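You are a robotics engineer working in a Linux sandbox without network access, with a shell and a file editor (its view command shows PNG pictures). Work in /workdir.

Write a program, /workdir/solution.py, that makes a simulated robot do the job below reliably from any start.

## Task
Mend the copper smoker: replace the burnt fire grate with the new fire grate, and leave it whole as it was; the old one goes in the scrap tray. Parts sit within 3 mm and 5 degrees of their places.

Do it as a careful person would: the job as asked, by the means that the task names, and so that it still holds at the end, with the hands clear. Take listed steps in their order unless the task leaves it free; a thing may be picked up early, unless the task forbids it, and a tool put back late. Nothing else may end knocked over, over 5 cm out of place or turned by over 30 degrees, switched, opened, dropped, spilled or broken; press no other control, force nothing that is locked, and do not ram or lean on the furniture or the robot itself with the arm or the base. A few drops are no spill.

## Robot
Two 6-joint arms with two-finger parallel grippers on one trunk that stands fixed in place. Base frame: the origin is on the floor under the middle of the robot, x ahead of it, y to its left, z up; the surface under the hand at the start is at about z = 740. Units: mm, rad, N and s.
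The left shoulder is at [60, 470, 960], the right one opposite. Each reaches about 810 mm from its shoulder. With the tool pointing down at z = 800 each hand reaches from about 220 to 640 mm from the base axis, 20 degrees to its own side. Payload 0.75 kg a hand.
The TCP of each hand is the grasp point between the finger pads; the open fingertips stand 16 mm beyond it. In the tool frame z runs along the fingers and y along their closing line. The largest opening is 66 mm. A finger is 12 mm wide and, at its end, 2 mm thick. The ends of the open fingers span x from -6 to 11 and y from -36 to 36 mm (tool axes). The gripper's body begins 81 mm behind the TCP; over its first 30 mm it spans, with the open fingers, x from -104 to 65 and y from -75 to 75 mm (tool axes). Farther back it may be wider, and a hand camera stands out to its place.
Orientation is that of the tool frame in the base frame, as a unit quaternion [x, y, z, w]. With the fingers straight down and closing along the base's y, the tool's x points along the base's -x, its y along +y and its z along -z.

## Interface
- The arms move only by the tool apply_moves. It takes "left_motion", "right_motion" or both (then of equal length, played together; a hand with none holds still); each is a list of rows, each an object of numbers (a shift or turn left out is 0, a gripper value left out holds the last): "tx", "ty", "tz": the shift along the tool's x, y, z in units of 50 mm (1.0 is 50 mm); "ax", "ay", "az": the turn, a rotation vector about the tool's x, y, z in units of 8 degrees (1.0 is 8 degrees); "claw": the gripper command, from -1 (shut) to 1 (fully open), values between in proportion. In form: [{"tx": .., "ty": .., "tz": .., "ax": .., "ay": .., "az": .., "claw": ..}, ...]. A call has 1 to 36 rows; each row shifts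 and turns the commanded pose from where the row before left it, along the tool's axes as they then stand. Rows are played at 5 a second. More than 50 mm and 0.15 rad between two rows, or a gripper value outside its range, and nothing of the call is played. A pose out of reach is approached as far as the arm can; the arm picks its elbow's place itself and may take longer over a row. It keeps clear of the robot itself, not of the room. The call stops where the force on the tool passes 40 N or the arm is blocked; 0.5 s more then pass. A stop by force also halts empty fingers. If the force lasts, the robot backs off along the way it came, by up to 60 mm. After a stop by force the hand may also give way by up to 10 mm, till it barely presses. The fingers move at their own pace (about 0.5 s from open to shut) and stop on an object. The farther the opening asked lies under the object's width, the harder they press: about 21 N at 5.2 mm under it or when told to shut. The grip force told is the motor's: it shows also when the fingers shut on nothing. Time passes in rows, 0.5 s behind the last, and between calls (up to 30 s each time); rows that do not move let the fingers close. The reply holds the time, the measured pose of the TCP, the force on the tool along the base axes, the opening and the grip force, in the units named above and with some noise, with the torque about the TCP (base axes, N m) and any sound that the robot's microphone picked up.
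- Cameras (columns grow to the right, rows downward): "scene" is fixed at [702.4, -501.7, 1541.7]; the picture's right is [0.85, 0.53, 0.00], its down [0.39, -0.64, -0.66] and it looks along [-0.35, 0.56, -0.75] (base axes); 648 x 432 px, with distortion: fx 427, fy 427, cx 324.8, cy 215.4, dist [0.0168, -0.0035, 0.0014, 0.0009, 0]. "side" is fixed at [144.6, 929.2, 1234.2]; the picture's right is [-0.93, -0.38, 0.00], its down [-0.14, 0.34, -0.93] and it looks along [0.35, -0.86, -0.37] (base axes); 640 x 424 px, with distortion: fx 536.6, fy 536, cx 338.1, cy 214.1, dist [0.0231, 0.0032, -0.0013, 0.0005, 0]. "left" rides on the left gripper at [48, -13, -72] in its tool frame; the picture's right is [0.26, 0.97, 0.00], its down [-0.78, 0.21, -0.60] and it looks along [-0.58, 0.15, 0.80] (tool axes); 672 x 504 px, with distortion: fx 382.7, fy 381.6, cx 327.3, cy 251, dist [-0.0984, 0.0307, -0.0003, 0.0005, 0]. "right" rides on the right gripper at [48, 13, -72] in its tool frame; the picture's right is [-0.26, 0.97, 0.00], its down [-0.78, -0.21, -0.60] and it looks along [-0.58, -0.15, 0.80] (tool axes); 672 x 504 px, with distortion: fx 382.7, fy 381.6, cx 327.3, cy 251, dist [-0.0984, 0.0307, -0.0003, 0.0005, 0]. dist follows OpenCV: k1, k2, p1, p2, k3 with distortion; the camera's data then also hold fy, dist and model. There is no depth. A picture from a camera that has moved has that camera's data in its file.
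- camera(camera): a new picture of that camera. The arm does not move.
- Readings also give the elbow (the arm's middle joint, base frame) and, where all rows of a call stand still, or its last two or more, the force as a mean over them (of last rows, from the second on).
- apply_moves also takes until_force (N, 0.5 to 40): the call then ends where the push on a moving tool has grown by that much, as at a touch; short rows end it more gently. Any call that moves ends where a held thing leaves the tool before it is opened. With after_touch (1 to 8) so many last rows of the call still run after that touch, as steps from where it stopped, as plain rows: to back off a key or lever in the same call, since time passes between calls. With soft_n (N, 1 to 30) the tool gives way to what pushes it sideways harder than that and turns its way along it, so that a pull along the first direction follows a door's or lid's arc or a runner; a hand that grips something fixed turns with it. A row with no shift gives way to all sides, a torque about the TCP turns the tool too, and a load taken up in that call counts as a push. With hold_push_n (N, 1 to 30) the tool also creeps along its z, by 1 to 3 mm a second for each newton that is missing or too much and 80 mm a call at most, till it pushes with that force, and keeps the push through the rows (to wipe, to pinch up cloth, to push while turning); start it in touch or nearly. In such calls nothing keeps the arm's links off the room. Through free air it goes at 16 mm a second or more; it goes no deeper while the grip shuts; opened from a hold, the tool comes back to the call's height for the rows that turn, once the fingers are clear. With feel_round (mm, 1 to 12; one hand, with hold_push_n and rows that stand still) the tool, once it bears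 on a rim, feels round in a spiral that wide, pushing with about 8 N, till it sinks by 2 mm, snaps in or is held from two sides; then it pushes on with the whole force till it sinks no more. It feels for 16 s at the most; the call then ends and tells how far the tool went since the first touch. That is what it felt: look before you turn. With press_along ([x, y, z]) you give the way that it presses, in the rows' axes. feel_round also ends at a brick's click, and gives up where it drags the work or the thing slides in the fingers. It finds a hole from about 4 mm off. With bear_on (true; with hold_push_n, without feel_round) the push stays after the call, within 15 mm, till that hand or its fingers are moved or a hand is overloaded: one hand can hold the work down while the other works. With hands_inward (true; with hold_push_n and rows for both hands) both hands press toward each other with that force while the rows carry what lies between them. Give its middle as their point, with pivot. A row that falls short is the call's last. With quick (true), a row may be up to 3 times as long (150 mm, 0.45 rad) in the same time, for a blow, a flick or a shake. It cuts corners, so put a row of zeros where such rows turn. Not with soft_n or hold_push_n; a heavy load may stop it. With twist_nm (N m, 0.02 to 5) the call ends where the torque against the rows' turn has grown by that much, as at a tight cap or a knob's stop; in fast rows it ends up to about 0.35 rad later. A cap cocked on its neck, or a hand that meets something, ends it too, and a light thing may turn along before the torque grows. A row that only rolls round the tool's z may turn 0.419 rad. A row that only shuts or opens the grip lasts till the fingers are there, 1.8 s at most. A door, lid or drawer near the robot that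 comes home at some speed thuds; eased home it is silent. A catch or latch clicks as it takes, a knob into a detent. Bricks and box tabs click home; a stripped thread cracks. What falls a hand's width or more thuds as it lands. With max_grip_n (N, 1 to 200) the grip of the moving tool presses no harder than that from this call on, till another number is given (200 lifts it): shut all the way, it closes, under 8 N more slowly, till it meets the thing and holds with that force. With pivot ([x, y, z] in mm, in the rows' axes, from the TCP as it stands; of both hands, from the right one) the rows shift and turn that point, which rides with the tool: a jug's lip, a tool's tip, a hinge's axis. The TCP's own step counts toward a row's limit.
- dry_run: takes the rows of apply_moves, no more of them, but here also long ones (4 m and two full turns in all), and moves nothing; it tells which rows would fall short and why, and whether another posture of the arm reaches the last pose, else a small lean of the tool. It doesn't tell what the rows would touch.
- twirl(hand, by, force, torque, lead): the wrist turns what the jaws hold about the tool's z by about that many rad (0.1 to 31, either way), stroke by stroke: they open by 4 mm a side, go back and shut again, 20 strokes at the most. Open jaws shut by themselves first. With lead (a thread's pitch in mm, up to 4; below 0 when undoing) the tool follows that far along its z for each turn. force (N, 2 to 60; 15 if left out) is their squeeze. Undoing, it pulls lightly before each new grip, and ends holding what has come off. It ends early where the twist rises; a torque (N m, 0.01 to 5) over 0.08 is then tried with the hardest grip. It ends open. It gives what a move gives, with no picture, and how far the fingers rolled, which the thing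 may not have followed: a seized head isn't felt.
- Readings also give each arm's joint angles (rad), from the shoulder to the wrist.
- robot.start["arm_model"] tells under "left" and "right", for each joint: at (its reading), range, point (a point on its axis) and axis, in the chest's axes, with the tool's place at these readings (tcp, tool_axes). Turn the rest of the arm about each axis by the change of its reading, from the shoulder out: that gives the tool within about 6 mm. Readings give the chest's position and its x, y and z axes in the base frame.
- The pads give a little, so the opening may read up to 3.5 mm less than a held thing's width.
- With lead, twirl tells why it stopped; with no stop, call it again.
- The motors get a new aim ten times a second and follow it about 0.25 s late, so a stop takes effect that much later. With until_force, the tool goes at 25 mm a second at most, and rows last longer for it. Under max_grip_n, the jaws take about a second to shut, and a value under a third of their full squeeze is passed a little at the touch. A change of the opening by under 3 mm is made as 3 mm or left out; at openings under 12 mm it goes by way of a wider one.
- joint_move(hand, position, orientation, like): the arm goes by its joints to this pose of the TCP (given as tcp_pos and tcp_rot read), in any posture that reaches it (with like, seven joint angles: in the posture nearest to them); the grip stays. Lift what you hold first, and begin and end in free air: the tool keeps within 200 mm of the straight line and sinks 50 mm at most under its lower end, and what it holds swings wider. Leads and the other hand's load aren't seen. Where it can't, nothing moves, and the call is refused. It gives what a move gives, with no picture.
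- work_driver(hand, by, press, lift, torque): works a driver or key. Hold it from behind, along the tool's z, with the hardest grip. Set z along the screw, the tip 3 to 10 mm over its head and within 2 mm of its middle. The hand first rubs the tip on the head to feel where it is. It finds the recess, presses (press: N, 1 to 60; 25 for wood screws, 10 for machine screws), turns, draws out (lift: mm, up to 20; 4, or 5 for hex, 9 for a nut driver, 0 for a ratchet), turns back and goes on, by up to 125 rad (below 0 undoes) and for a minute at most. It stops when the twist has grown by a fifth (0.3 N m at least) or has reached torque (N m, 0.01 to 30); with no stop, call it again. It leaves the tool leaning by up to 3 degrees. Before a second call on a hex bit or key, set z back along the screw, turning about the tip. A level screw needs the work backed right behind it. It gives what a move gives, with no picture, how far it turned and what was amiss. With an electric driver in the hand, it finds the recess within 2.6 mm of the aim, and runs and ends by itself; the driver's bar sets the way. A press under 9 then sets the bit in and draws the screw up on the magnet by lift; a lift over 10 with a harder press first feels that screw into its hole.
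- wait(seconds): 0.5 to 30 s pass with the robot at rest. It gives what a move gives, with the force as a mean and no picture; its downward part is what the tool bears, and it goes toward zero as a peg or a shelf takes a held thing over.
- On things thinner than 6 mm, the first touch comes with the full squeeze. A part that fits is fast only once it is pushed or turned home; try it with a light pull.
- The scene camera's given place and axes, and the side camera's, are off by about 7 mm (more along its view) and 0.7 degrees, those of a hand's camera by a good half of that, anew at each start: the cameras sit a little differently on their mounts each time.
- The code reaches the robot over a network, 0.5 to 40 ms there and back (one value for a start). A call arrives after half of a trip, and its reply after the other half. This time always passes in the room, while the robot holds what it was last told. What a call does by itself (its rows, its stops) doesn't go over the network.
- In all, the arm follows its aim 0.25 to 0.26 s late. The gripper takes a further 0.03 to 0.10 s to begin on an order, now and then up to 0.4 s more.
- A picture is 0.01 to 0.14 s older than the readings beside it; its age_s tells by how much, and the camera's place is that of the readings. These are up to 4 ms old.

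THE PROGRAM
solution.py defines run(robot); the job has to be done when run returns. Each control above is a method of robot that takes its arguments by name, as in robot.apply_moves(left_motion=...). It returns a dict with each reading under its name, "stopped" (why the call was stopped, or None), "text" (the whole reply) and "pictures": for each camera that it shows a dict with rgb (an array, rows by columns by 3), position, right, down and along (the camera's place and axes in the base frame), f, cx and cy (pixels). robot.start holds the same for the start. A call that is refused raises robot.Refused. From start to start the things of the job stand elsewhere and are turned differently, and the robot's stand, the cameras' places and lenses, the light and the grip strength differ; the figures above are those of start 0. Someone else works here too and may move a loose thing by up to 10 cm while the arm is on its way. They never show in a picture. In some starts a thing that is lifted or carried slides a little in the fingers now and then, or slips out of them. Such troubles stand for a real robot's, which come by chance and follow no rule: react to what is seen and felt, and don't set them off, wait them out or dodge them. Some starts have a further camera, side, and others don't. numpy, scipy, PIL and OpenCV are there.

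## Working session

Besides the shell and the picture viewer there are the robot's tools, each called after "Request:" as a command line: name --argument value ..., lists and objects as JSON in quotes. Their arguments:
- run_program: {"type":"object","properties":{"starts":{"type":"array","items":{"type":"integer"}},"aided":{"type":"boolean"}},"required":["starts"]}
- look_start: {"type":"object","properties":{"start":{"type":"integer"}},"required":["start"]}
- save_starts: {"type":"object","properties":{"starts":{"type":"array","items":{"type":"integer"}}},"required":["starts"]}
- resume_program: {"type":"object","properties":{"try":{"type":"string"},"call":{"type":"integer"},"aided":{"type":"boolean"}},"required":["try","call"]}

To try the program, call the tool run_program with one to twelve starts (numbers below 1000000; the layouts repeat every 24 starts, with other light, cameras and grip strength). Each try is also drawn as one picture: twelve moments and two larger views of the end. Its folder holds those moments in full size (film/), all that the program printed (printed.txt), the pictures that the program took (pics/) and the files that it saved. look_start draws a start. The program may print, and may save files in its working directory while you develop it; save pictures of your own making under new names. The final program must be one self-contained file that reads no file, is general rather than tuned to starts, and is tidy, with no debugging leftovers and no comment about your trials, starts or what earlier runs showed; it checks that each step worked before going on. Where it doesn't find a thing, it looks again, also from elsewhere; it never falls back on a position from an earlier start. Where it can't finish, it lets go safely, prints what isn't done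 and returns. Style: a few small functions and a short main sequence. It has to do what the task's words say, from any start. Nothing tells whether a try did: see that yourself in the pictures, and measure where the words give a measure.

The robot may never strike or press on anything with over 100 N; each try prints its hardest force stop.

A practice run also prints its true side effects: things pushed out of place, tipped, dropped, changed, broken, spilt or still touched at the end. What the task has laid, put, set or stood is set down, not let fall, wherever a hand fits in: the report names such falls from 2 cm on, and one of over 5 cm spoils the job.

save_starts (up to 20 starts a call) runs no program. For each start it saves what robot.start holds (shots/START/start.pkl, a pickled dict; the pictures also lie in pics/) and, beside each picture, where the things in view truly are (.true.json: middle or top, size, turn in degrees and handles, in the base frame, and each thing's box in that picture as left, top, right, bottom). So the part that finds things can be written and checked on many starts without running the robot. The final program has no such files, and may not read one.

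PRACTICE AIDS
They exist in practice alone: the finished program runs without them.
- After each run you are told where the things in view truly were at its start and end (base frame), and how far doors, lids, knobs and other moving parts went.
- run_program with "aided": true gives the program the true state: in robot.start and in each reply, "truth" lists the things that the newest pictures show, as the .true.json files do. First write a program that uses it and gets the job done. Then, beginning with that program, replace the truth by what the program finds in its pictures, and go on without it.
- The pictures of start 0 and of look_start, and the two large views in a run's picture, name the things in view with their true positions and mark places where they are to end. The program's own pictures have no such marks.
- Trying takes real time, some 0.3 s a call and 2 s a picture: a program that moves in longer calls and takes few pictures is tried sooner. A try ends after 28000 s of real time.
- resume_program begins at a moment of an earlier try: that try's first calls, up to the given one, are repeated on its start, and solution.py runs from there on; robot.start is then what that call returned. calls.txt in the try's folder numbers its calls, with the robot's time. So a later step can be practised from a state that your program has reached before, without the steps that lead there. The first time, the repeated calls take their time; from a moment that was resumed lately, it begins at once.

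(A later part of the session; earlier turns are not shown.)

Request:
run_program --starts '[24,27,28,29,30,31]' --aided true

```text
start 24: the program ran to its end; ended at 760 s after 427 calls; force stops 0; side effects: none; picture: runs/024_start24/film.png
truly, at the start (base frame, mm): copper smoker middle [449.0, 131.0, 807.0], turned -14.0 degrees; new fire grate middle [640.0, 37.0, 810.0], turned -177.0 degrees; smoker funnel top middle [417.0, 139.0, 905.0], turned -14.0 degrees; scrap tray top [436.0, -189.0, 744.0], turned -81.0 degrees; scrap tray middle [436.0, -189.0, 757.0], turned -81.0 degrees; smoker leaflet middle [669.0, 363.0, 873.0], turned -88.0 degrees
truly, at the end (base frame, mm): copper smoker middle [448.0, 135.0, 807.0], turned -10.0 degrees; new fire grate middle [415.0, 140.0, 814.0], turned -152.0 degrees; fuel cartridge middle [416.0, 140.0, 829.0], turned -17.0 degrees; spark screen middle [417.0, 142.0, 898.0], turned -14.0 degrees; smoker funnel top middle [415.0, 141.0, 905.0], turned -14.0 degrees; burnt fire grate middle [438.0, -188.0, 814.0], turned -57.0 degrees; scrap tray top [436.0, -189.0, 744.0], turned -81.0 degrees; smoker leaflet middle [669.0, 363.0, 873.0], turned -88.0 degrees; scrap tray middle [436.0, -189.0, 757.0], turned -81.0 degrees
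  !! 295 stopped in row 8 (left hand): the held thing left the tool; the commanded pose is now the measured one {} []
Mishap: the fuel cartridge slipped out of the fingers
  !! 311 stopped in row 8 (left hand): the held thing left the tool; the commanded pose is now the measured one {} []
Mishap: the fuel cartridge slipped out of the fingers
Mishap: the fuel cartridge is no longer under the hand
Mishap: the fuel cartridge is no longer under the hand
left to do: None

start 27: the program ran to its end; ended at 756 s after 415 calls; force stops 0; side effects: none; picture: runs/024_start27/film.png
truly, at the start (base frame, mm): copper smoker middle [405.0, 123.0, 807.0], turned -14.0 degrees; new fire grate middle [388.0, -60.0, 810.0], turned -149.0 degrees; spark screen middle [372.0, 131.0, 898.0], turned -14.0 degrees; smoker funnel top middle [372.0, 131.0, 905.0], turned -14.0 degrees; scrap tray top [540.0, -308.0, 744.0], turned -73.0 degrees; scrap tray middle [540.0, -308.0, 757.0], turned -73.0 degrees; smoker leaflet middle [693.0, 230.0, 873.0], turned -98.0 degrees
truly, at the end (base frame, mm): copper smoker middle [401.0, 123.0, 807.0], turned -14.0 degrees; new fire grate middle [367.0, 132.0, 814.0], turned -116.0 degrees; fuel cartridge middle [368.0, 129.0, 829.0], turned -13.0 degrees; spark screen middle [369.0, 131.0, 898.0], turned -13.0 degrees; smoker funnel top middle [368.0, 131.0, 905.0], turned -14.0 degrees; burnt fire grate middle [543.0, -307.0, 814.0], turned -82.0 degrees; scrap tray top [540.0, -308.0, 744.0], turned -73.0 degrees; scrap tray middle [540.0, -308.0, 757.0], turned -73.0 degrees
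left to do: None

start 28: the program ran to its end; ended at 453 s after 238 calls; force stops 0; side effects: cs grate is still touched; picture: runs/024_start28/film.png
truly, at the start (base frame, mm): copper smoker middle [406.0, 158.0, 807.0], turned 0.0 degrees; new fire grate middle [424.0, -2.0, 810.0], turned 3.0 degrees; spark screen middle [373.0, 158.0, 898.0], turned 0.0 degrees; smoker funnel top middle [373.0, 158.0, 905.0], turned 0.0 degrees; scrap tray middle [434.0, -273.0, 757.0], turned -98.0 degrees
truly, at the end (base frame, mm): copper smoker middle [406.0, 158.0, 808.0], turned 1.0 degrees; new fire grate middle [427.0, -6.0, 868.0], turned 2.0 degrees; steel fire liner middle [272.0, 282.0, 796.0], turned 2.0 degrees; fuel cartridge middle [315.0, 603.0, 805.0], turned 72.0 degrees; spark screen middle [374.0, 502.0, 754.0], turned 50.0 degrees; smoker funnel top middle [332.0, 361.0, 797.0], turned 23.0 degrees; burnt fire grate middle [439.0, -275.0, 814.0], turned -52.0 degrees; scrap tray top [434.0, -273.0, 744.0], turned -98.0 degrees; scrap tray middle [434.0, -273.0, 757.0], turned -98.0 degrees; dry lavender tin middle [790.0, -200.0, 790.0], turned -102.0 degrees
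Mishap: the left arm has no way to [ 287.   87. 1034.]
Mishap: the left arm has no way to [483. 400. 924.]
Mishap: the left arm has no way to [483. 400. 924.]
Mishap: the left arm has no way to [482. 400. 924.]
Mishap: the left arm has no way to [483. 400. 924.]
Mishap: the left arm has no way to [483. 400. 924.]
Mishap: the left arm has no way to [483. 400. 924.]
Mishap: the left arm has no way to [483. 400. 924.]
Mishap: the left arm has no way to [482. 400. 925.]
Mishap: the left arm has no way to [482. 400. 925.]
Mishap: the left arm has no way to [482. 400. 924.]
Mishap: the left arm has no way to [482. 400. 924.]
Mishap: the left arm has no way to [483. 400. 924.]
Mishap: the left arm has no way to [482. 400. 924.]
Mishap: the left arm has no way to [483. 400. 924.]
t):
  File "solution.py", line 15, in run
    for a in arms: rest(b,a)
                   ~~~~^^^^^
  File "/workdir/dev/h_job.py", line 249, in rest
    travel(bench, arm, home)
    ~~~~~~^^^^^^^^^^^^^^^^^^
  File "/workdir/dev/g_plan.py", line 195, in travel
    raise Trouble(f"the {arm.side} arm has no way to {goal[:3, 3].round()}")
d_arm.Trouble: the left arm has no way to [ 353.  408. 1090.]

start 29: the program ran to its end; ended at 725 s after 385 calls; force stops 0; side effects: none; picture: runs/024_start29/film.png
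truly, at the start (base frame, mm): copper smoker middle [342.0, 122.0, 807.0], turned -51.0 degrees; new fire grate middle [500.0, 194.0, 810.0], turned -69.0 degrees; fuel cartridge middle [320.0, 148.0, 829.0], turned -51.0 degrees; spark screen middle [320.0, 148.0, 898.0], turned -51.0 degrees; smoker funnel top middle [320.0, 148.0, 905.0], turned -51.0 degrees; scrap tray top [538.0, -242.0, 744.0], turned -118.0 degrees; scrap tray middle [538.0, -242.0, 757.0], turned -118.0 degrees
truly, at the end (base frame, mm): copper smoker middle [334.0, 122.0, 807.0], turned -60.0 degrees; new fire grate middle [317.0, 150.0, 814.0], turned -94.0 degrees; fuel cartridge middle [317.0, 150.0, 829.0], turned -51.0 degrees; spark screen middle [316.0, 151.0, 898.0], turned -51.0 degrees; smoker funnel top middle [318.0, 151.0, 905.0], turned -51.0 degrees; burnt fire grate middle [541.0, -246.0, 814.0], turned -113.0 degrees; scrap tray top [538.0, -242.0, 744.0], turned -118.0 degrees; smoker leaflet middle [602.0, 491.0, 873.0], turned -87.0 degrees; scrap tray middle [538.0, -242.0, 757.0], turned -118.0 degrees
left to do: None

start 30: the program ran to its end; ended at 810 s after 546 calls; force stops 0; side effects: cs pot is still touched; picture: runs/024_start30/film.png
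truly, at the start (base frame, mm): copper smoker middle [400.0, 132.0, 807.0], turned -38.0 degrees; new fire grate middle [490.0, -107.0, 810.0], turned 9.0 degrees; fuel cartridge middle [373.0, 153.0, 829.0], turned -38.0 degrees; spark screen middle [373.0, 153.0, 898.0], turned -38.0 degrees; smoker funnel top middle [373.0, 153.0, 905.0], turned -38.0 degrees; scrap tray top [489.0, -317.0, 744.0], turned -63.0 degrees; smoker leaflet middle [710.0, 322.0, 873.0], turned -94.0 degrees
truly, at the end (base frame, mm): copper smoker middle [255.0, 318.0, 807.0], turned -25.0 degrees; new fire grate middle [490.0, -107.0, 810.0], turned 9.0 degrees; fuel cartridge middle [222.0, 334.0, 829.0], turned -28.0 degrees; spark screen middle [220.0, 335.0, 898.0], turned -29.0 degrees; smoker funnel top middle [225.0, 333.0, 906.0], turned -25.0 degrees; scrap tray top [489.0, -317.0, 744.0], turned -63.0 degrees; scrap tray middle [489.0, -317.0, 757.0], turned -63.0 degrees; smoker leaflet middle [710.0, 322.0, 873.0], turned -94.0 degrees
Mishap: the funnel top does not come off
Mishap: the funnel top does not come off
Mishap: the funnel top does not come off
Mishap: the funnel top does not come off
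Mishap: the funnel top does not come off
Mishap: the funnel top does not come off
Mishap: the funnel top does not come off
Mishap: the funnel top does not come off
Mishap: the funnel top does not come off
Mishap: the funnel top does not come off
Mishap: the funnel top does not come off
Mishap: the funnel top does not come off
Mishap: the spark screen has been moved
Mishap: the spark screen is no longer under the hand
Mishap: the spark screen is no longer under the hand
left to do: (<e_part.Thing object at 0x7fc1b5339a30>, 'table')

start 31: the program ran to its end; ended at 523 s after 290 calls; force stops 7, the hardest at 48 N; side effects: none; picture: runs/024_start31/film.png
truly, at the start (base frame, mm): copper smoker middle [476.0, 207.0, 807.0], turned -8.0 degrees; new fire grate middle [585.0, -100.0, 810.0], turned 134.0 degrees; smoker funnel top middle [443.0, 211.0, 905.0], turned -8.0 degrees; scrap tray top [391.0, -290.0, 744.0], turned -76.0 degrees; scrap tray middle [391.0, -290.0, 757.0], turned -76.0 degrees
truly, at the end (base frame, mm): copper smoker middle [476.0, 207.0, 808.0], turned -8.0 degrees; new fire grate middle [585.0, -100.0, 810.0], turned 134.0 degrees; steel fire liner middle [401.0, 595.0, 779.0], turned 155.0 degrees; fuel cartridge middle [290.0, 298.0, 805.0], turned -11.0 degrees; spark screen middle [351.0, 395.0, 754.0], turned 57.0 degrees; smoker funnel top middle [442.0, 661.0, 785.0], turned -32.0 degrees; burnt fire grate middle [442.0, 211.0, 814.0], turned -8.0 degrees; scrap tray top [391.0, -290.0, 744.0], turned -76.0 degrees; scrap tray middle [391.0, -290.0, 757.0], turned -76.0 degrees
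, the hardest at 48 N'} []
  !! 230 None {'stops so far': '7, the hardest at 48 N'} []
  !! 231 None {'stops so far': '7, the hardest at 48 N'} []
  !! 233 stopped in row 7 (left hand): the held thing left the tool; the commanded pose is now the measured one {'stops so far': '7, the hardest at 48 N'} []
Mishap: the liner slipped out of the fingers
  !! 234 None {'stops so far': '7, the hardest at 48 N'} []
  !! 235 None {'stops so far': '7, the hardest at 48 N'} []
  !! 236 None {'stops so far': '7, the hardest at 48 N'} []
  !! 237 None {'stops so far': '7, the hardest at 48 N'} []
  !! 238 None {'stops so far': '7, the hardest at 48 N'} []
  !! 240 None {'stops so far': '7, the hardest at 48 N'} []
  !! 242 None {'stops so far': '7, the hardest at 48 N'} []
  !! 244 None {'stops so far': '7, the hardest at 48 N'} []
  !! 246 None {'stops so far': '7, the hardest at 48 N'} []
  !! 248 None {'stops so far': '7, the hardest at 48 N'} []
  !! 250 None {'stops so far': '7, the hardest at 48 N'} []
  !! 252 None {'stops so far': '7, the hardest at 48 N'} []
Mishap: the liner is not to be seen
  !! 254 None {'stops so far': '7, the hardest at 48 N'} []
  !! 255 None {'stops so far': '7, the hardest at 48 N'} []
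  !! 256 None {'stops so far': '7, the hardest at 48 N'} []
  !! 258 None {'stops so far': '7, the hardest at 48 N'} []
  !! 260 None {'stops so far': '7, the hardest at 48 N'} []
  !! 262 None {'stops so far': '7, the hardest at 48 N'} []
  !! 264 None {'stops so far': '7, the hardest at 48 N'} []
  !! 266 None {'stops so far': '7, the hardest at 48 N'} []
  !! 268 None {'stops so far': '7, the hardest at 48 N'} []
  !! 270 None {'stops so far': '7, the hardest at 48 N'} []
Mishap: the liner is not to be seen
  !! 272 None {'stops so far': '7, the hardest at 48 N'} []
  !! 273 None {'stops so far': '7, the hardest at 48 N'} []
  !! 274 None {'stops so far': '7, the hardest at 48 N'} []
  !! 276 None {'stops so far': '7, the hardest at 48 N'} []
  !! 278 None {'stops so far': '7, the hardest at 48 N'} []
  !! 280 None {'stops so far': '7, the hardest at 48 N'} []
  !! 282 None {'stops so far': '7, the hardest at 48 N'} []
  !! 284 None {'stops so far': '7, the hardest at 48 N'} []
  !! 286 None {'stops so far': '7, the hardest at 48 N'} []
  !! 288 None {'stops so far': '7, the hardest at 48 N'} []
Mishap: the liner is not to be seen
  !! 290 None {'stops so far': '7, the hardest at 48 N'} []
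left to do: (<e_part.Thing object at 0x7fef75cc4550>, 'tray')
```

```bash
cd /workdir; ls; ls dev; wc -l dev/*.py; cat dev/dv.py; cat solution.py
```

```text
dev
dev_bak1
mont.py
pics
runs
shots
solution.py
start0
summ.py
sumrun.py
v
__pycache__
a_kin.py
b_see.py
ba.py
c_cal.py
c_cal_old.py
d_arm.py
dv.py
e_part.py
ed.py
f_table.py
fing0.py
fing1.py
fing2.py
fing3.py
g_plan.py
geo.py
h_job.py
hy.py
hy2.py
kin.py
kin2.py
meas.py
mock.py
runs
sol_run.py
t_cal.py
t_dims.py
t_feat.py
t_feat2.py
t_find.py
t_fits.py
t_fric.py
t_lay.py
t_lin.py
t_lin2.py
t_lin3.py
t_mem.py
t_plan.py
t_plane.py
t_refit.py
t_scale.py
t_side.py
t_stiff.py
t_tab.py
t_view.py
t_z.py
x.py
    92 dev/a_kin.py
   150 dev/b_see.py
    83 dev/ba.py
   152 dev/c_cal.py
   137 dev/c_cal_old.py
   210 dev/d_arm.py
    80 dev/dv.py
   157 dev/e_part.py
     8 dev/ed.py
    55 dev/f_table.py
    18 dev/fing0.py
    25 dev/fing1.py
    72 dev/fing2.py
    58 dev/fing3.py
   195 dev/g_plan.py
    31 dev/geo.py
   305 dev/h_job.py
    11 dev/hy.py
     9 dev/hy2.py
    52 dev/kin.py
    25 dev/kin2.py
    53 dev/meas.py
    15 dev/mock.py
    18 dev/sol_run.py
    43 dev/t_cal.py
    63 dev/t_dims.py
    12 dev/t_feat.py
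    12 dev/t_feat2.py
    11 dev/t_find.py
    40 dev/t_fits.py
    22 dev/t_fric.py
    18 dev/t_lay.py
    21 dev/t_lin.py
    18 dev/t_lin2.py
    21 dev/t_lin3.py
    11 dev/t_mem.py
    36 dev/t_plan.py
    11 dev/t_plane.py
    14 dev/t_refit.py
    11 dev/t_scale.py
    18 dev/t_side.py
    13 dev/t_stiff.py
    12 dev/t_tab.py
    10 dev/t_view.py
    19 dev/t_z.py
    49 dev/x.py
  2496 total
"""dev harness: counting/logging robot proxy, checkpoints"""
import pickle, os, time, sys
import numpy as np
np.set_printoptions(suppress=True,linewidth=200,precision=2)
class Proxy:
    def __init__(s,robot,n=0):
        s.r=robot; s.n=n; s.start=robot.start; s.Refused=robot.Refused; s.truth={}; s.upd(robot.start); s.last=None
    def upd(s,r):
        for t in r.get('truth') or []:
            if 'centre' in t: s.truth[t['name']]=t
    def __getattr__(s,name):
        f=getattr(s.r,name)
        def g(**k):
            r=f(**k)
            if name!='dry_run': s.n+=1
            s.upd(r); s.last=r
            extra={a:b for a,b in r.items() if not a.startswith(('left','right','chest','text','clock','pictures','truth','stopped','taken'))}
            if r.get('stopped') or set(extra)-{'heard'} or extra.get('heard') not in (None,'pop','snap') or 'short' in r['text']: print('  !!',s.n,r.get('stopped'),extra,[l for l in r['text'].split('\n') if 'short' in l])
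            return r
        return g
class P(pickle.Pickler):
    def persistent_id(s,o): return 'robot' if isinstance(o,Proxy) else None
import b_see,cv2,glob
def _get(v):
    d={**v.__dict__,'free':np.packbits(v.free>.5),'codes':None}
    if 'file' in d: d['rgb']=None
    return d
def _set(v,d):
    v.__dict__.update(d); v.__dict__.pop('slopes',None)
    if v.rgb is None: v.rgb=np.ascontiguousarray(cv2.imread(v.file)[...,::-1])
    v.free=np.float32(v.free if v.free.ndim==2 else np.unpackbits(v.free)[:v.rgb[...,0].size].reshape(v.rgb.shape[:2]))
def _copy(v):
    c=object.__new__(b_see.View); c.__dict__.update(v.__dict__); return c
b_see.View.__getstate__,b_see.View.__setstate__,b_see.View.__copy__=_get,_set,_copy
def dump(o,path,mode='wb'):
    with open(path,mode) as f: P(f).dump(o)
def loads(path,robot=None):
    with open(path,'rb') as f:
        while f.peek(1):
            u=pickle.Unpickler(f); u.persistent_load=lambda i:robot; yield u.load()
def load(path,robot=None): return next(loads(path,robot))
def checkpoint(robot,state):
    dump((robot.n,robot.truth,state),f'ck{robot.n}.pkl'); print('CHECKPOINT',os.getcwd(),robot.n)
def resume(robot,path):
    robot=Proxy(robot); robot.n,robot.truth,state=load(path,robot); return robot,state
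def st(arm,tag='',goal=None):
    from a_kin import gap,turn_of
    p=arm.pose
    print(arm.robot.n,tag,arm.side,p[:3,3].round(1),'' if goal is None else gap(p,goal)*[1,1,1,57.3,57.3,57.3],'F',arm.force,'w',arm.width,arm.reply[arm.side+'_grasp_force'],'t',arm.reply['clock'])
NAMES={'bur':'burnt fire grate','new':'new fire grate','lin':'fire liner','fue':'fuel cartridge','spa':'spark screen','fun':'smoker funnel top','smo':'copper smoker'}
LINES=[]
def true_foot(robot,key):
    t=[v for k,v in robot.truth.items() if NAMES[key].split()[-1] in k and (key not in('bur','new') or key in k) and (key!='smo' or 'copper' in k)]
    if not t: return None
    t=t[0]; c=np.array(t['centre'],float); c[2]=t['foot_top_z'][0]
    if key=='smo': a=np.radians(t['yaw']); c[:2]-=33.5*np.array([np.cos(a),np.sin(a)])
    return c,t['tilt']
FITS=[]
def say(tag,thing,pose=None,share=None,ref=None,arm=None,views=None,others=()):
    import copy
    if views:
        for v in views:
            if not hasattr(v,'file') and os.path.isdir('pics'):
                name=os.path.abspath(max(glob.glob('pics/*.png'),key=lambda s:int(s[5:].split('_')[0])))
                im=cv2.imread(name)
                if im is not None and np.array_equal(im[...,::-1],v.rgb): v.file=name
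        dump((tag,thing,pose,share,list(views),list(others),len(LINES)+1),'FITS.pkl','ab')
    k=thing.name[:3]; s=f'{tag} {k}'
    f=lambda v:' '.join(f'{x:.1f}' for x in v)
    if pose is not None:
        ref=thing.pose if ref is None else ref
        s+=f' @{f(pose[:3,3])} d({f(pose[:3,3]-ref[:3,3])}) t({f(np.degrees(pose[:2,2]))}) {share:.2f}'
    if arm is not None:
        s+=f' F({f(arm.force)}) n{arm.robot.n} {arm.heard}'
        if tag[:5] in('TRUTH','FOUND') and hasattr(arm.robot,'truth'): s+=' true '+' body '.join(str(None) if t is None else f'{f(t[0])} t{t[1]}' for t in (true_foot(arm.robot,k),true_foot(arm.robot,'smo')))+f' me {f(thing.place)}'
    LINES.append(s)
    with open('log.txt','a') as o: o.write(s+'\n')
def step(b):
    r=b.arms[0].robot
    if hasattr(r,'truth'): dump((r.n,r.truth,(b,0)),f'ck{r.n}.pkl'); say(f'CK {r.n}',b.body)
import sys; sys.path.insert(0,'/workdir/dev')
from h_job import *
from dv import *
import traceback
def run(robot):
    robot=Proxy(robot)
    try:
        arms=[Arm(robot,s) for s in ('left','right')]
        views,marks=survey(arms)
        dump((views,marks,robot.truth),'survey2.pkl')
        b=Bench(arms,views,marks)
        del views
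        if not b.complete: print('INCOMPLETE')
        mend(b)
        for a in arms: rest(b,a)
        print('left to do:',b.next_step())
    except Exception: print(traceback.format_exc()[-400:])
    dump(LOG,'LOG.pkl')
```

```bash
cd /workdir; cat dev/h_job.py
```

```text
from g_plan import *
from copy import copy
from dv import say  #dbg
import dv  #dbg


# ---------------------------------------------------------------- finding things again

SURE = 0.42
VIEWPOINTS = [(20, 0, 75), (120, 0, 150), (60, 90, 130), (60, -90, 130)]
SIDE_VIEWS = [(20, -115), (60, 120), (100, 105), (-30, -110), (100, -80)]


def resting(bench, thing):
    """Its pose if it stands upright on what is under it."""
    return frame([*thing.place[:2], bench.ground(thing)[1]])


def recognise(bench, thing, view, reach=0):
    """Updates where the thing stands, along with what it stands in. Says whether the picture shows it."""
    stack = bench.stack() if thing in bench.stack() else [thing]
    lead = thing if thing in bench.layers else stack[0]
    pose, share = lead.search_near([view], resting(bench, lead), 6, bench.near(lead))
    say('rec', lead, pose, share, views=[view], others=bench.near(lead))  #dbg
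    if share < SURE + 0.1 and reach:
        far = lead.search([view], resting(bench, lead), (reach, reach), bench.near(lead))
        pose, share = far if far[1] > share + 0.05 else (pose, share)
        say('WIDE', lead, *far, views=[view], others=bench.near(lead))  #dbg
    if share < SURE:
        return False
    shift = (pose[:3, 3] - lead.place) * [1, 1, 0]
    for part in stack:
        part.pose = pose if part is lead else shifted(part.pose, shift * (np.linalg.norm(shift) > 2.5))
    for part in [t for t in stack if t in (bench.body, thing) and t is not lead]:
        pose, share = part.search_near([view], resting(bench, part), 4, bench.near(part))
        say(' +', part, pose, share, views=[view], others=bench.near(part))  #dbg
        if share > 0.25:
            part.pose = pose
    return True


def check_tray(bench, view):
    """Follows the tray if it has been moved. Says whether it is where it was."""
    votes = redness([view])
    tray, share = find_tray(votes)
    moved = share > tray_share(votes, bench.tray) + 0.15
    say(f'tray {tray_share(votes, bench.tray):.2f}', bench.old, tray, share, bench.tray)  #dbg
    if moved:
        bench.tray, bench.shaken = tray, True
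    return not moved


def viewpoint(arm, point, back, aside, up):
    heading = arm.bearing(point)
    return frame(point + turn(UP * heading) @ [-back, aside, up], hand_axes(heading))


def locate(bench, arm, thing):
    """Looks at the thing with the empty hand, from further places if need be, till it is seen where it was expected."""
    offsets = list(VIEWPOINTS)
    for count in range(8):
        expected = resting(bench, thing)[:3, 3]
        travel(bench, arm, freed(bench, arm, viewpoint(arm, expected + UP * thing.height, *offsets[0])), claw=1, rest=2)
        view = arm.look()
        if not recognise(bench, thing, view, 200 if count else 120):
            offsets.append(offsets.pop(0))
        elif level(thing.place, expected) < 20:
            if bench.ground(thing)[0] == "tray":
                check_tray(bench, view)
            thing.site = bench.site_of(thing)
            return
    raise Trouble(f"the {thing.name} is not to be seen")


def check_hold(bench, arm):
    """Sees how the load lies in the fingers now. Returns the picture."""
    view, thing = arm.look(), arm.load
    pose, share = thing.search_in_hand(view, view.tool @ arm.hold, bench.near(thing))
    say('hold', thing, pose, share, view.tool @ arm.hold, arm, [view], bench.near(thing))  #dbg
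    if share > 0.3:
        arm.hold = np.linalg.inv(view.tool) @ pose
        thing.pose = arm.pose @ arm.hold
    return view


def sight(bench, arm, view, pose):
    """How many points of the smoker's rim the loaded hand would see from this pose."""
    view, load, body = copy(view), copy(arm.load), bench.body
    view.pose, load.pose = pose @ arm.build.mount(), pose @ arm.hold
    points = body.edges(body.pose, view.eye, [load if t is arm.load else t for t in bench.near(body)])[0]
    return sample(view.free, view.pixels(carry(body.pose, points))).sum() if len(points) else 0


def look_past_load(bench, arm, view, heading):
    """Finds the smoker with the loaded hand, from where the load hides least of it."""
    above = hand_for(arm.hold, bench.body.place, heading, TABLE + arm.load.gates[0] + MARGIN + 5)
    poses = [freed(bench, arm, shifted(above, turn(UP * heading) @ [-back, aside * arm.sign, 0])) for back, aside in SIDE_VIEWS]
    for pose in sorted(poses, key=lambda pose: -sight(bench, arm, view, pose))[:4]:
        travel(bench, arm, pose, step=18, rest=2)
        if recognise(bench, bench.body, check_hold(bench, arm), 120):
            return
    raise Trouble("the smoker is not to be seen")


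# ---------------------------------------------------------------- taking and putting

def heading_for(bench, arm, thing, place, hold, lift=LOW):
    heading = bench.heading(arm, thing, place, hold, lift)
    if heading is None:
        raise Trouble(f"the {arm.side} hand cannot hold the {thing.name} at {place.round()}")
    return heading


def draw_out(bench, arm, start):
    """Goes straight up from this pose till the fingers and their load are clear."""
    up = HOVER
    if arm.load:
        foot = (start @ arm.hold)[:3, 3]
        up = TABLE - foot[2] + (arm.load.gates[0] + MARGIN if level(foot, bench.body.place) < 60 else LOW)
    for height, step in ((min(up, 16), 3), (up, 7)):
        if start[2, 3] + height > arm.pose[2, 3] + 6:
            arm.go(shifted(start, UP * height), step=step, free=False)


def unlatch(arm, start):
    """Eases the top off its catch, gently at first, since the smoker is light. Says whether it came off."""
    arm.heard = ""
    for force in [0.5, 1, 1.5, 2, 2.5, 3, -1] * 2:
        arm.bear(start, force)
        say(f'pull{force}', arm.load, arm.pose, arm.width, start, arm)  #dbg
        if "pop" in arm.heard:
            return True
    for up in (*range(4, 33, 4), 0):
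        arm.go(shifted(start, UP * up), step=3, free=False)
        say(f'PULL{up}', arm.load, arm.pose, arm.width, start, arm)  #dbg
        if "pop" in arm.heard:
            return True
    return False


def take(bench, arm, thing, lean):
    """Grips the thing and lifts it clear. Returns the picture of it in the hand."""
    planned, hold = thing.place, grasp(arm, thing, lean)
    locate(bench, arm, thing)
    if level(thing.place, planned) > 20:
        raise Trouble(f"the {thing.name} has been moved")
    heading = heading_for(bench, arm, thing, thing.place, hold)
    travel(bench, arm, shifted(hand_for(hold, thing.place, heading), UP * HOVER), step=15, rest=2)
    if not recognise(bench, thing, arm.look()):
        raise Trouble(f"the {thing.name} is no longer under the hand")
    pose = hand_for(hold, thing.place, heading)
    arm.grip(thing.grip.opening)
    arm.go(shifted(pose, UP * 20), pose, step=6)
    arm.settle(pose, PAD)
    arm.hold = np.linalg.inv(arm.pose) @ frame(thing.place, thing.pose[:3, :3] @ turn(UP * heading))
    thing.site = None
    arm.grip(0, max_grip_n=thing.grip.squeeze)
    say('grip', thing, arm.pose @ arm.hold, arm.width, thing.pose, arm)  #dbg
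    if not 0.3 * thing.grip.width < arm.width < thing.grip.width + 3 or arm.width < thing.grip.width - 3:
        raise Trouble(f"the fingers missed the {thing.name}")
    arm.load, start = thing, arm.pose
    if thing is bench.layers[-1] and bench.latched:
        if not unlatch(arm, start):
            let_go(arm)
            raise Trouble(f"the {thing.name} does not come off")
        bench.latched = False
    draw_out(bench, arm, start)
    return check_hold(bench, arm)


def lower(arm, place, heights, heading):
    """Lets the load down to each height in turn. Says whether it sank freely."""
    for height in heights:
        far = arm.load.place[2] - height > 20
        arm.go(hand_for(arm.hold, place, heading, height), step=7 if far else 2.5, free=False)
        say('low', arm.load, arm.load.pose, arm.width, frame([*place[:2], height]), arm)  #dbg
        if arm.load.place[2] > max(height, place[2]) + 4:
            return False
    return True


def press_home(arm, place, heading):
    """Pushes the load straight down, harder and harder, till it snaps in. Says whether it did."""
    for force in np.arange(1, 24, 1.5):
        if "snap" in arm.heard or "click" in arm.heard:
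            return True
        if arm.force[2] > 32:
            break
        arm.bear(hand_for(arm.hold, place, heading, arm.load.place[2]), -force)
        say(f'press{force}', arm.load, arm.load.pose, arm.width, frame(place), arm)  #dbg
    return False


def let_go(arm):
    thing, arm.load = arm.load, None
    arm.go(arm.pose, free=False)
    arm.grip(thing.grip.opening)
    arm.go(shifted(arm.pose, UP * HOVER), step=7, free=False)


def set_down(bench, arm, place):
    thing = arm.load
    heading = heading_for(bench, arm, thing, place, arm.hold)
    travel(bench, arm, hand_for(arm.hold, place, heading, place[2] + LOW), step=18, rest=2)
    for _ in range(3):
        view = check_hold(bench, arm)
        if bench.ground(thing)[0] == "tray" and not check_tray(bench, view):
            raise Trouble("the tray has been moved")
        if lower(arm, place, place[2] + np.array([8, -0.5]), heading):
            return let_go(arm)
        arm.go(shifted(arm.pose, UP * 12), step=4, free=False)
    raise Trouble(f"the {thing.name} does not come down")


def thread(bench, arm, heading):
    """Lowers the load into the smoker, aimed anew above each narrow place. Says whether it went home."""
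    thing = arm.load
    place, arm.heard = resting(bench, bench.body)[:3, 3] + UP * thing.seat, ""
    for gate in TABLE + np.array(thing.gates):
        above = hand_for(arm.hold, place, heading, gate + 6)
        arm.go(above, step=4)
        arm.settle(above, arm.hold[:3, 3], 0.6)
        if not lower(arm, place, [gate + 1, gate - 4], heading):
            return False
    if thing is bench.layers[-1]:
        return press_home(arm, place, heading)
    return lower(arm, place, place[2] + np.array([5, -0.5]), heading)


def insert(bench, arm, view):
    thing, body = arm.load, bench.body
    for _ in range(4):
        heading = heading_for(bench, arm, thing, body.place + UP * thing.seat, arm.hold)
        look_past_load(bench, arm, view, heading)
        travel(bench, arm, hand_for(arm.hold, body.place, heading, TABLE + thing.gates[0] + MARGIN), step=12, rest=2)
        view = check_hold(bench, arm)
        say(f'gate{sight(bench, arm, view, view.tool):.0f}', body, *body.search_near([view], resting(bench, body), 2, bench.near(body)), views=[view], others=bench.near(body))  #dbg
        if thread(bench, arm, heading):
            let_go(arm)
            bench.latched = thing is bench.layers[-1] and "pop" not in arm.heard
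            return
        draw_out(bench, arm, arm.pose)
    raise Trouble(f"the {thing.name} does not go in")


def rest(bench, arm):
    home = arm.around(300, 12, 1090)
    if level(arm.pose[:3, 3], home[:3, 3]) > 20:
        travel(bench, arm, home)


def carry_on(bench, thing, target):
    """Carries the thing to its target, or to a spot on the way there, and checks how it stands."""
    arm, lean, place = bench.plan(thing, target)
    say(f'PLAN {arm.side} {np.degrees(lean):.0f} {place.round()}', thing)  #dbg
    for other in bench.arms:
        if other is not arm:
            rest(bench, other)
    bench.busy = arm
    view = take(bench, arm, thing, lean)
    if bench.in_smoker(place):
        insert(bench, arm, view)
    else:
        set_down(bench, arm, place)
    locate(bench, arm, thing)
    say(f'TRUTH {thing.site}', thing, arm=arm)  #dbg


def recover(bench):
    """After a mishap: frees the hand, sets down what it holds and finds what has gone astray."""
    arm = bench.busy
    if not arm.load:
        arm.grip(min(arm.width + 12, 66))
    if arm.load or room_for(bench, arm, arm.pose) < 5:
        draw_out(bench, arm, arm.pose)
    arm.anchor()
    if arm.load:
        check_hold(bench, arm)
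        spots = bench.spots(arm.load, [arm])
        set_down(bench, arm, next((p for p in spots if bench.heading(arm, arm.load, p, arm.hold) is not None), spots[0]))
    for thing in bench.things:
        if thing.site is None:
            thing.pose = resting(bench, thing)
            locate(bench, arm, thing)
            say(f'FOUND {thing.site}', thing, arm=arm)  #dbg


def mend(bench):
    """Does step after step till the smoker is whole again or too much has gone wrong."""
    mishaps, shaken = 0, False
    for _ in range(60):
        try:
            if shaken:
                recover(bench)
            shaken, step = False, bench.next_step()
            if step is None:
                return
            dv.step(bench)  #dbg
            carry_on(bench, *step)
        except (Trouble, bench.arms[0].robot.Refused) as trouble:
            print(f"Mishap: {trouble}")
            say(f'MISHAP {trouble}', bench.body)  #dbg
            mishaps, shaken = mishaps + 1, True
            if mishaps > 14:
                return
```

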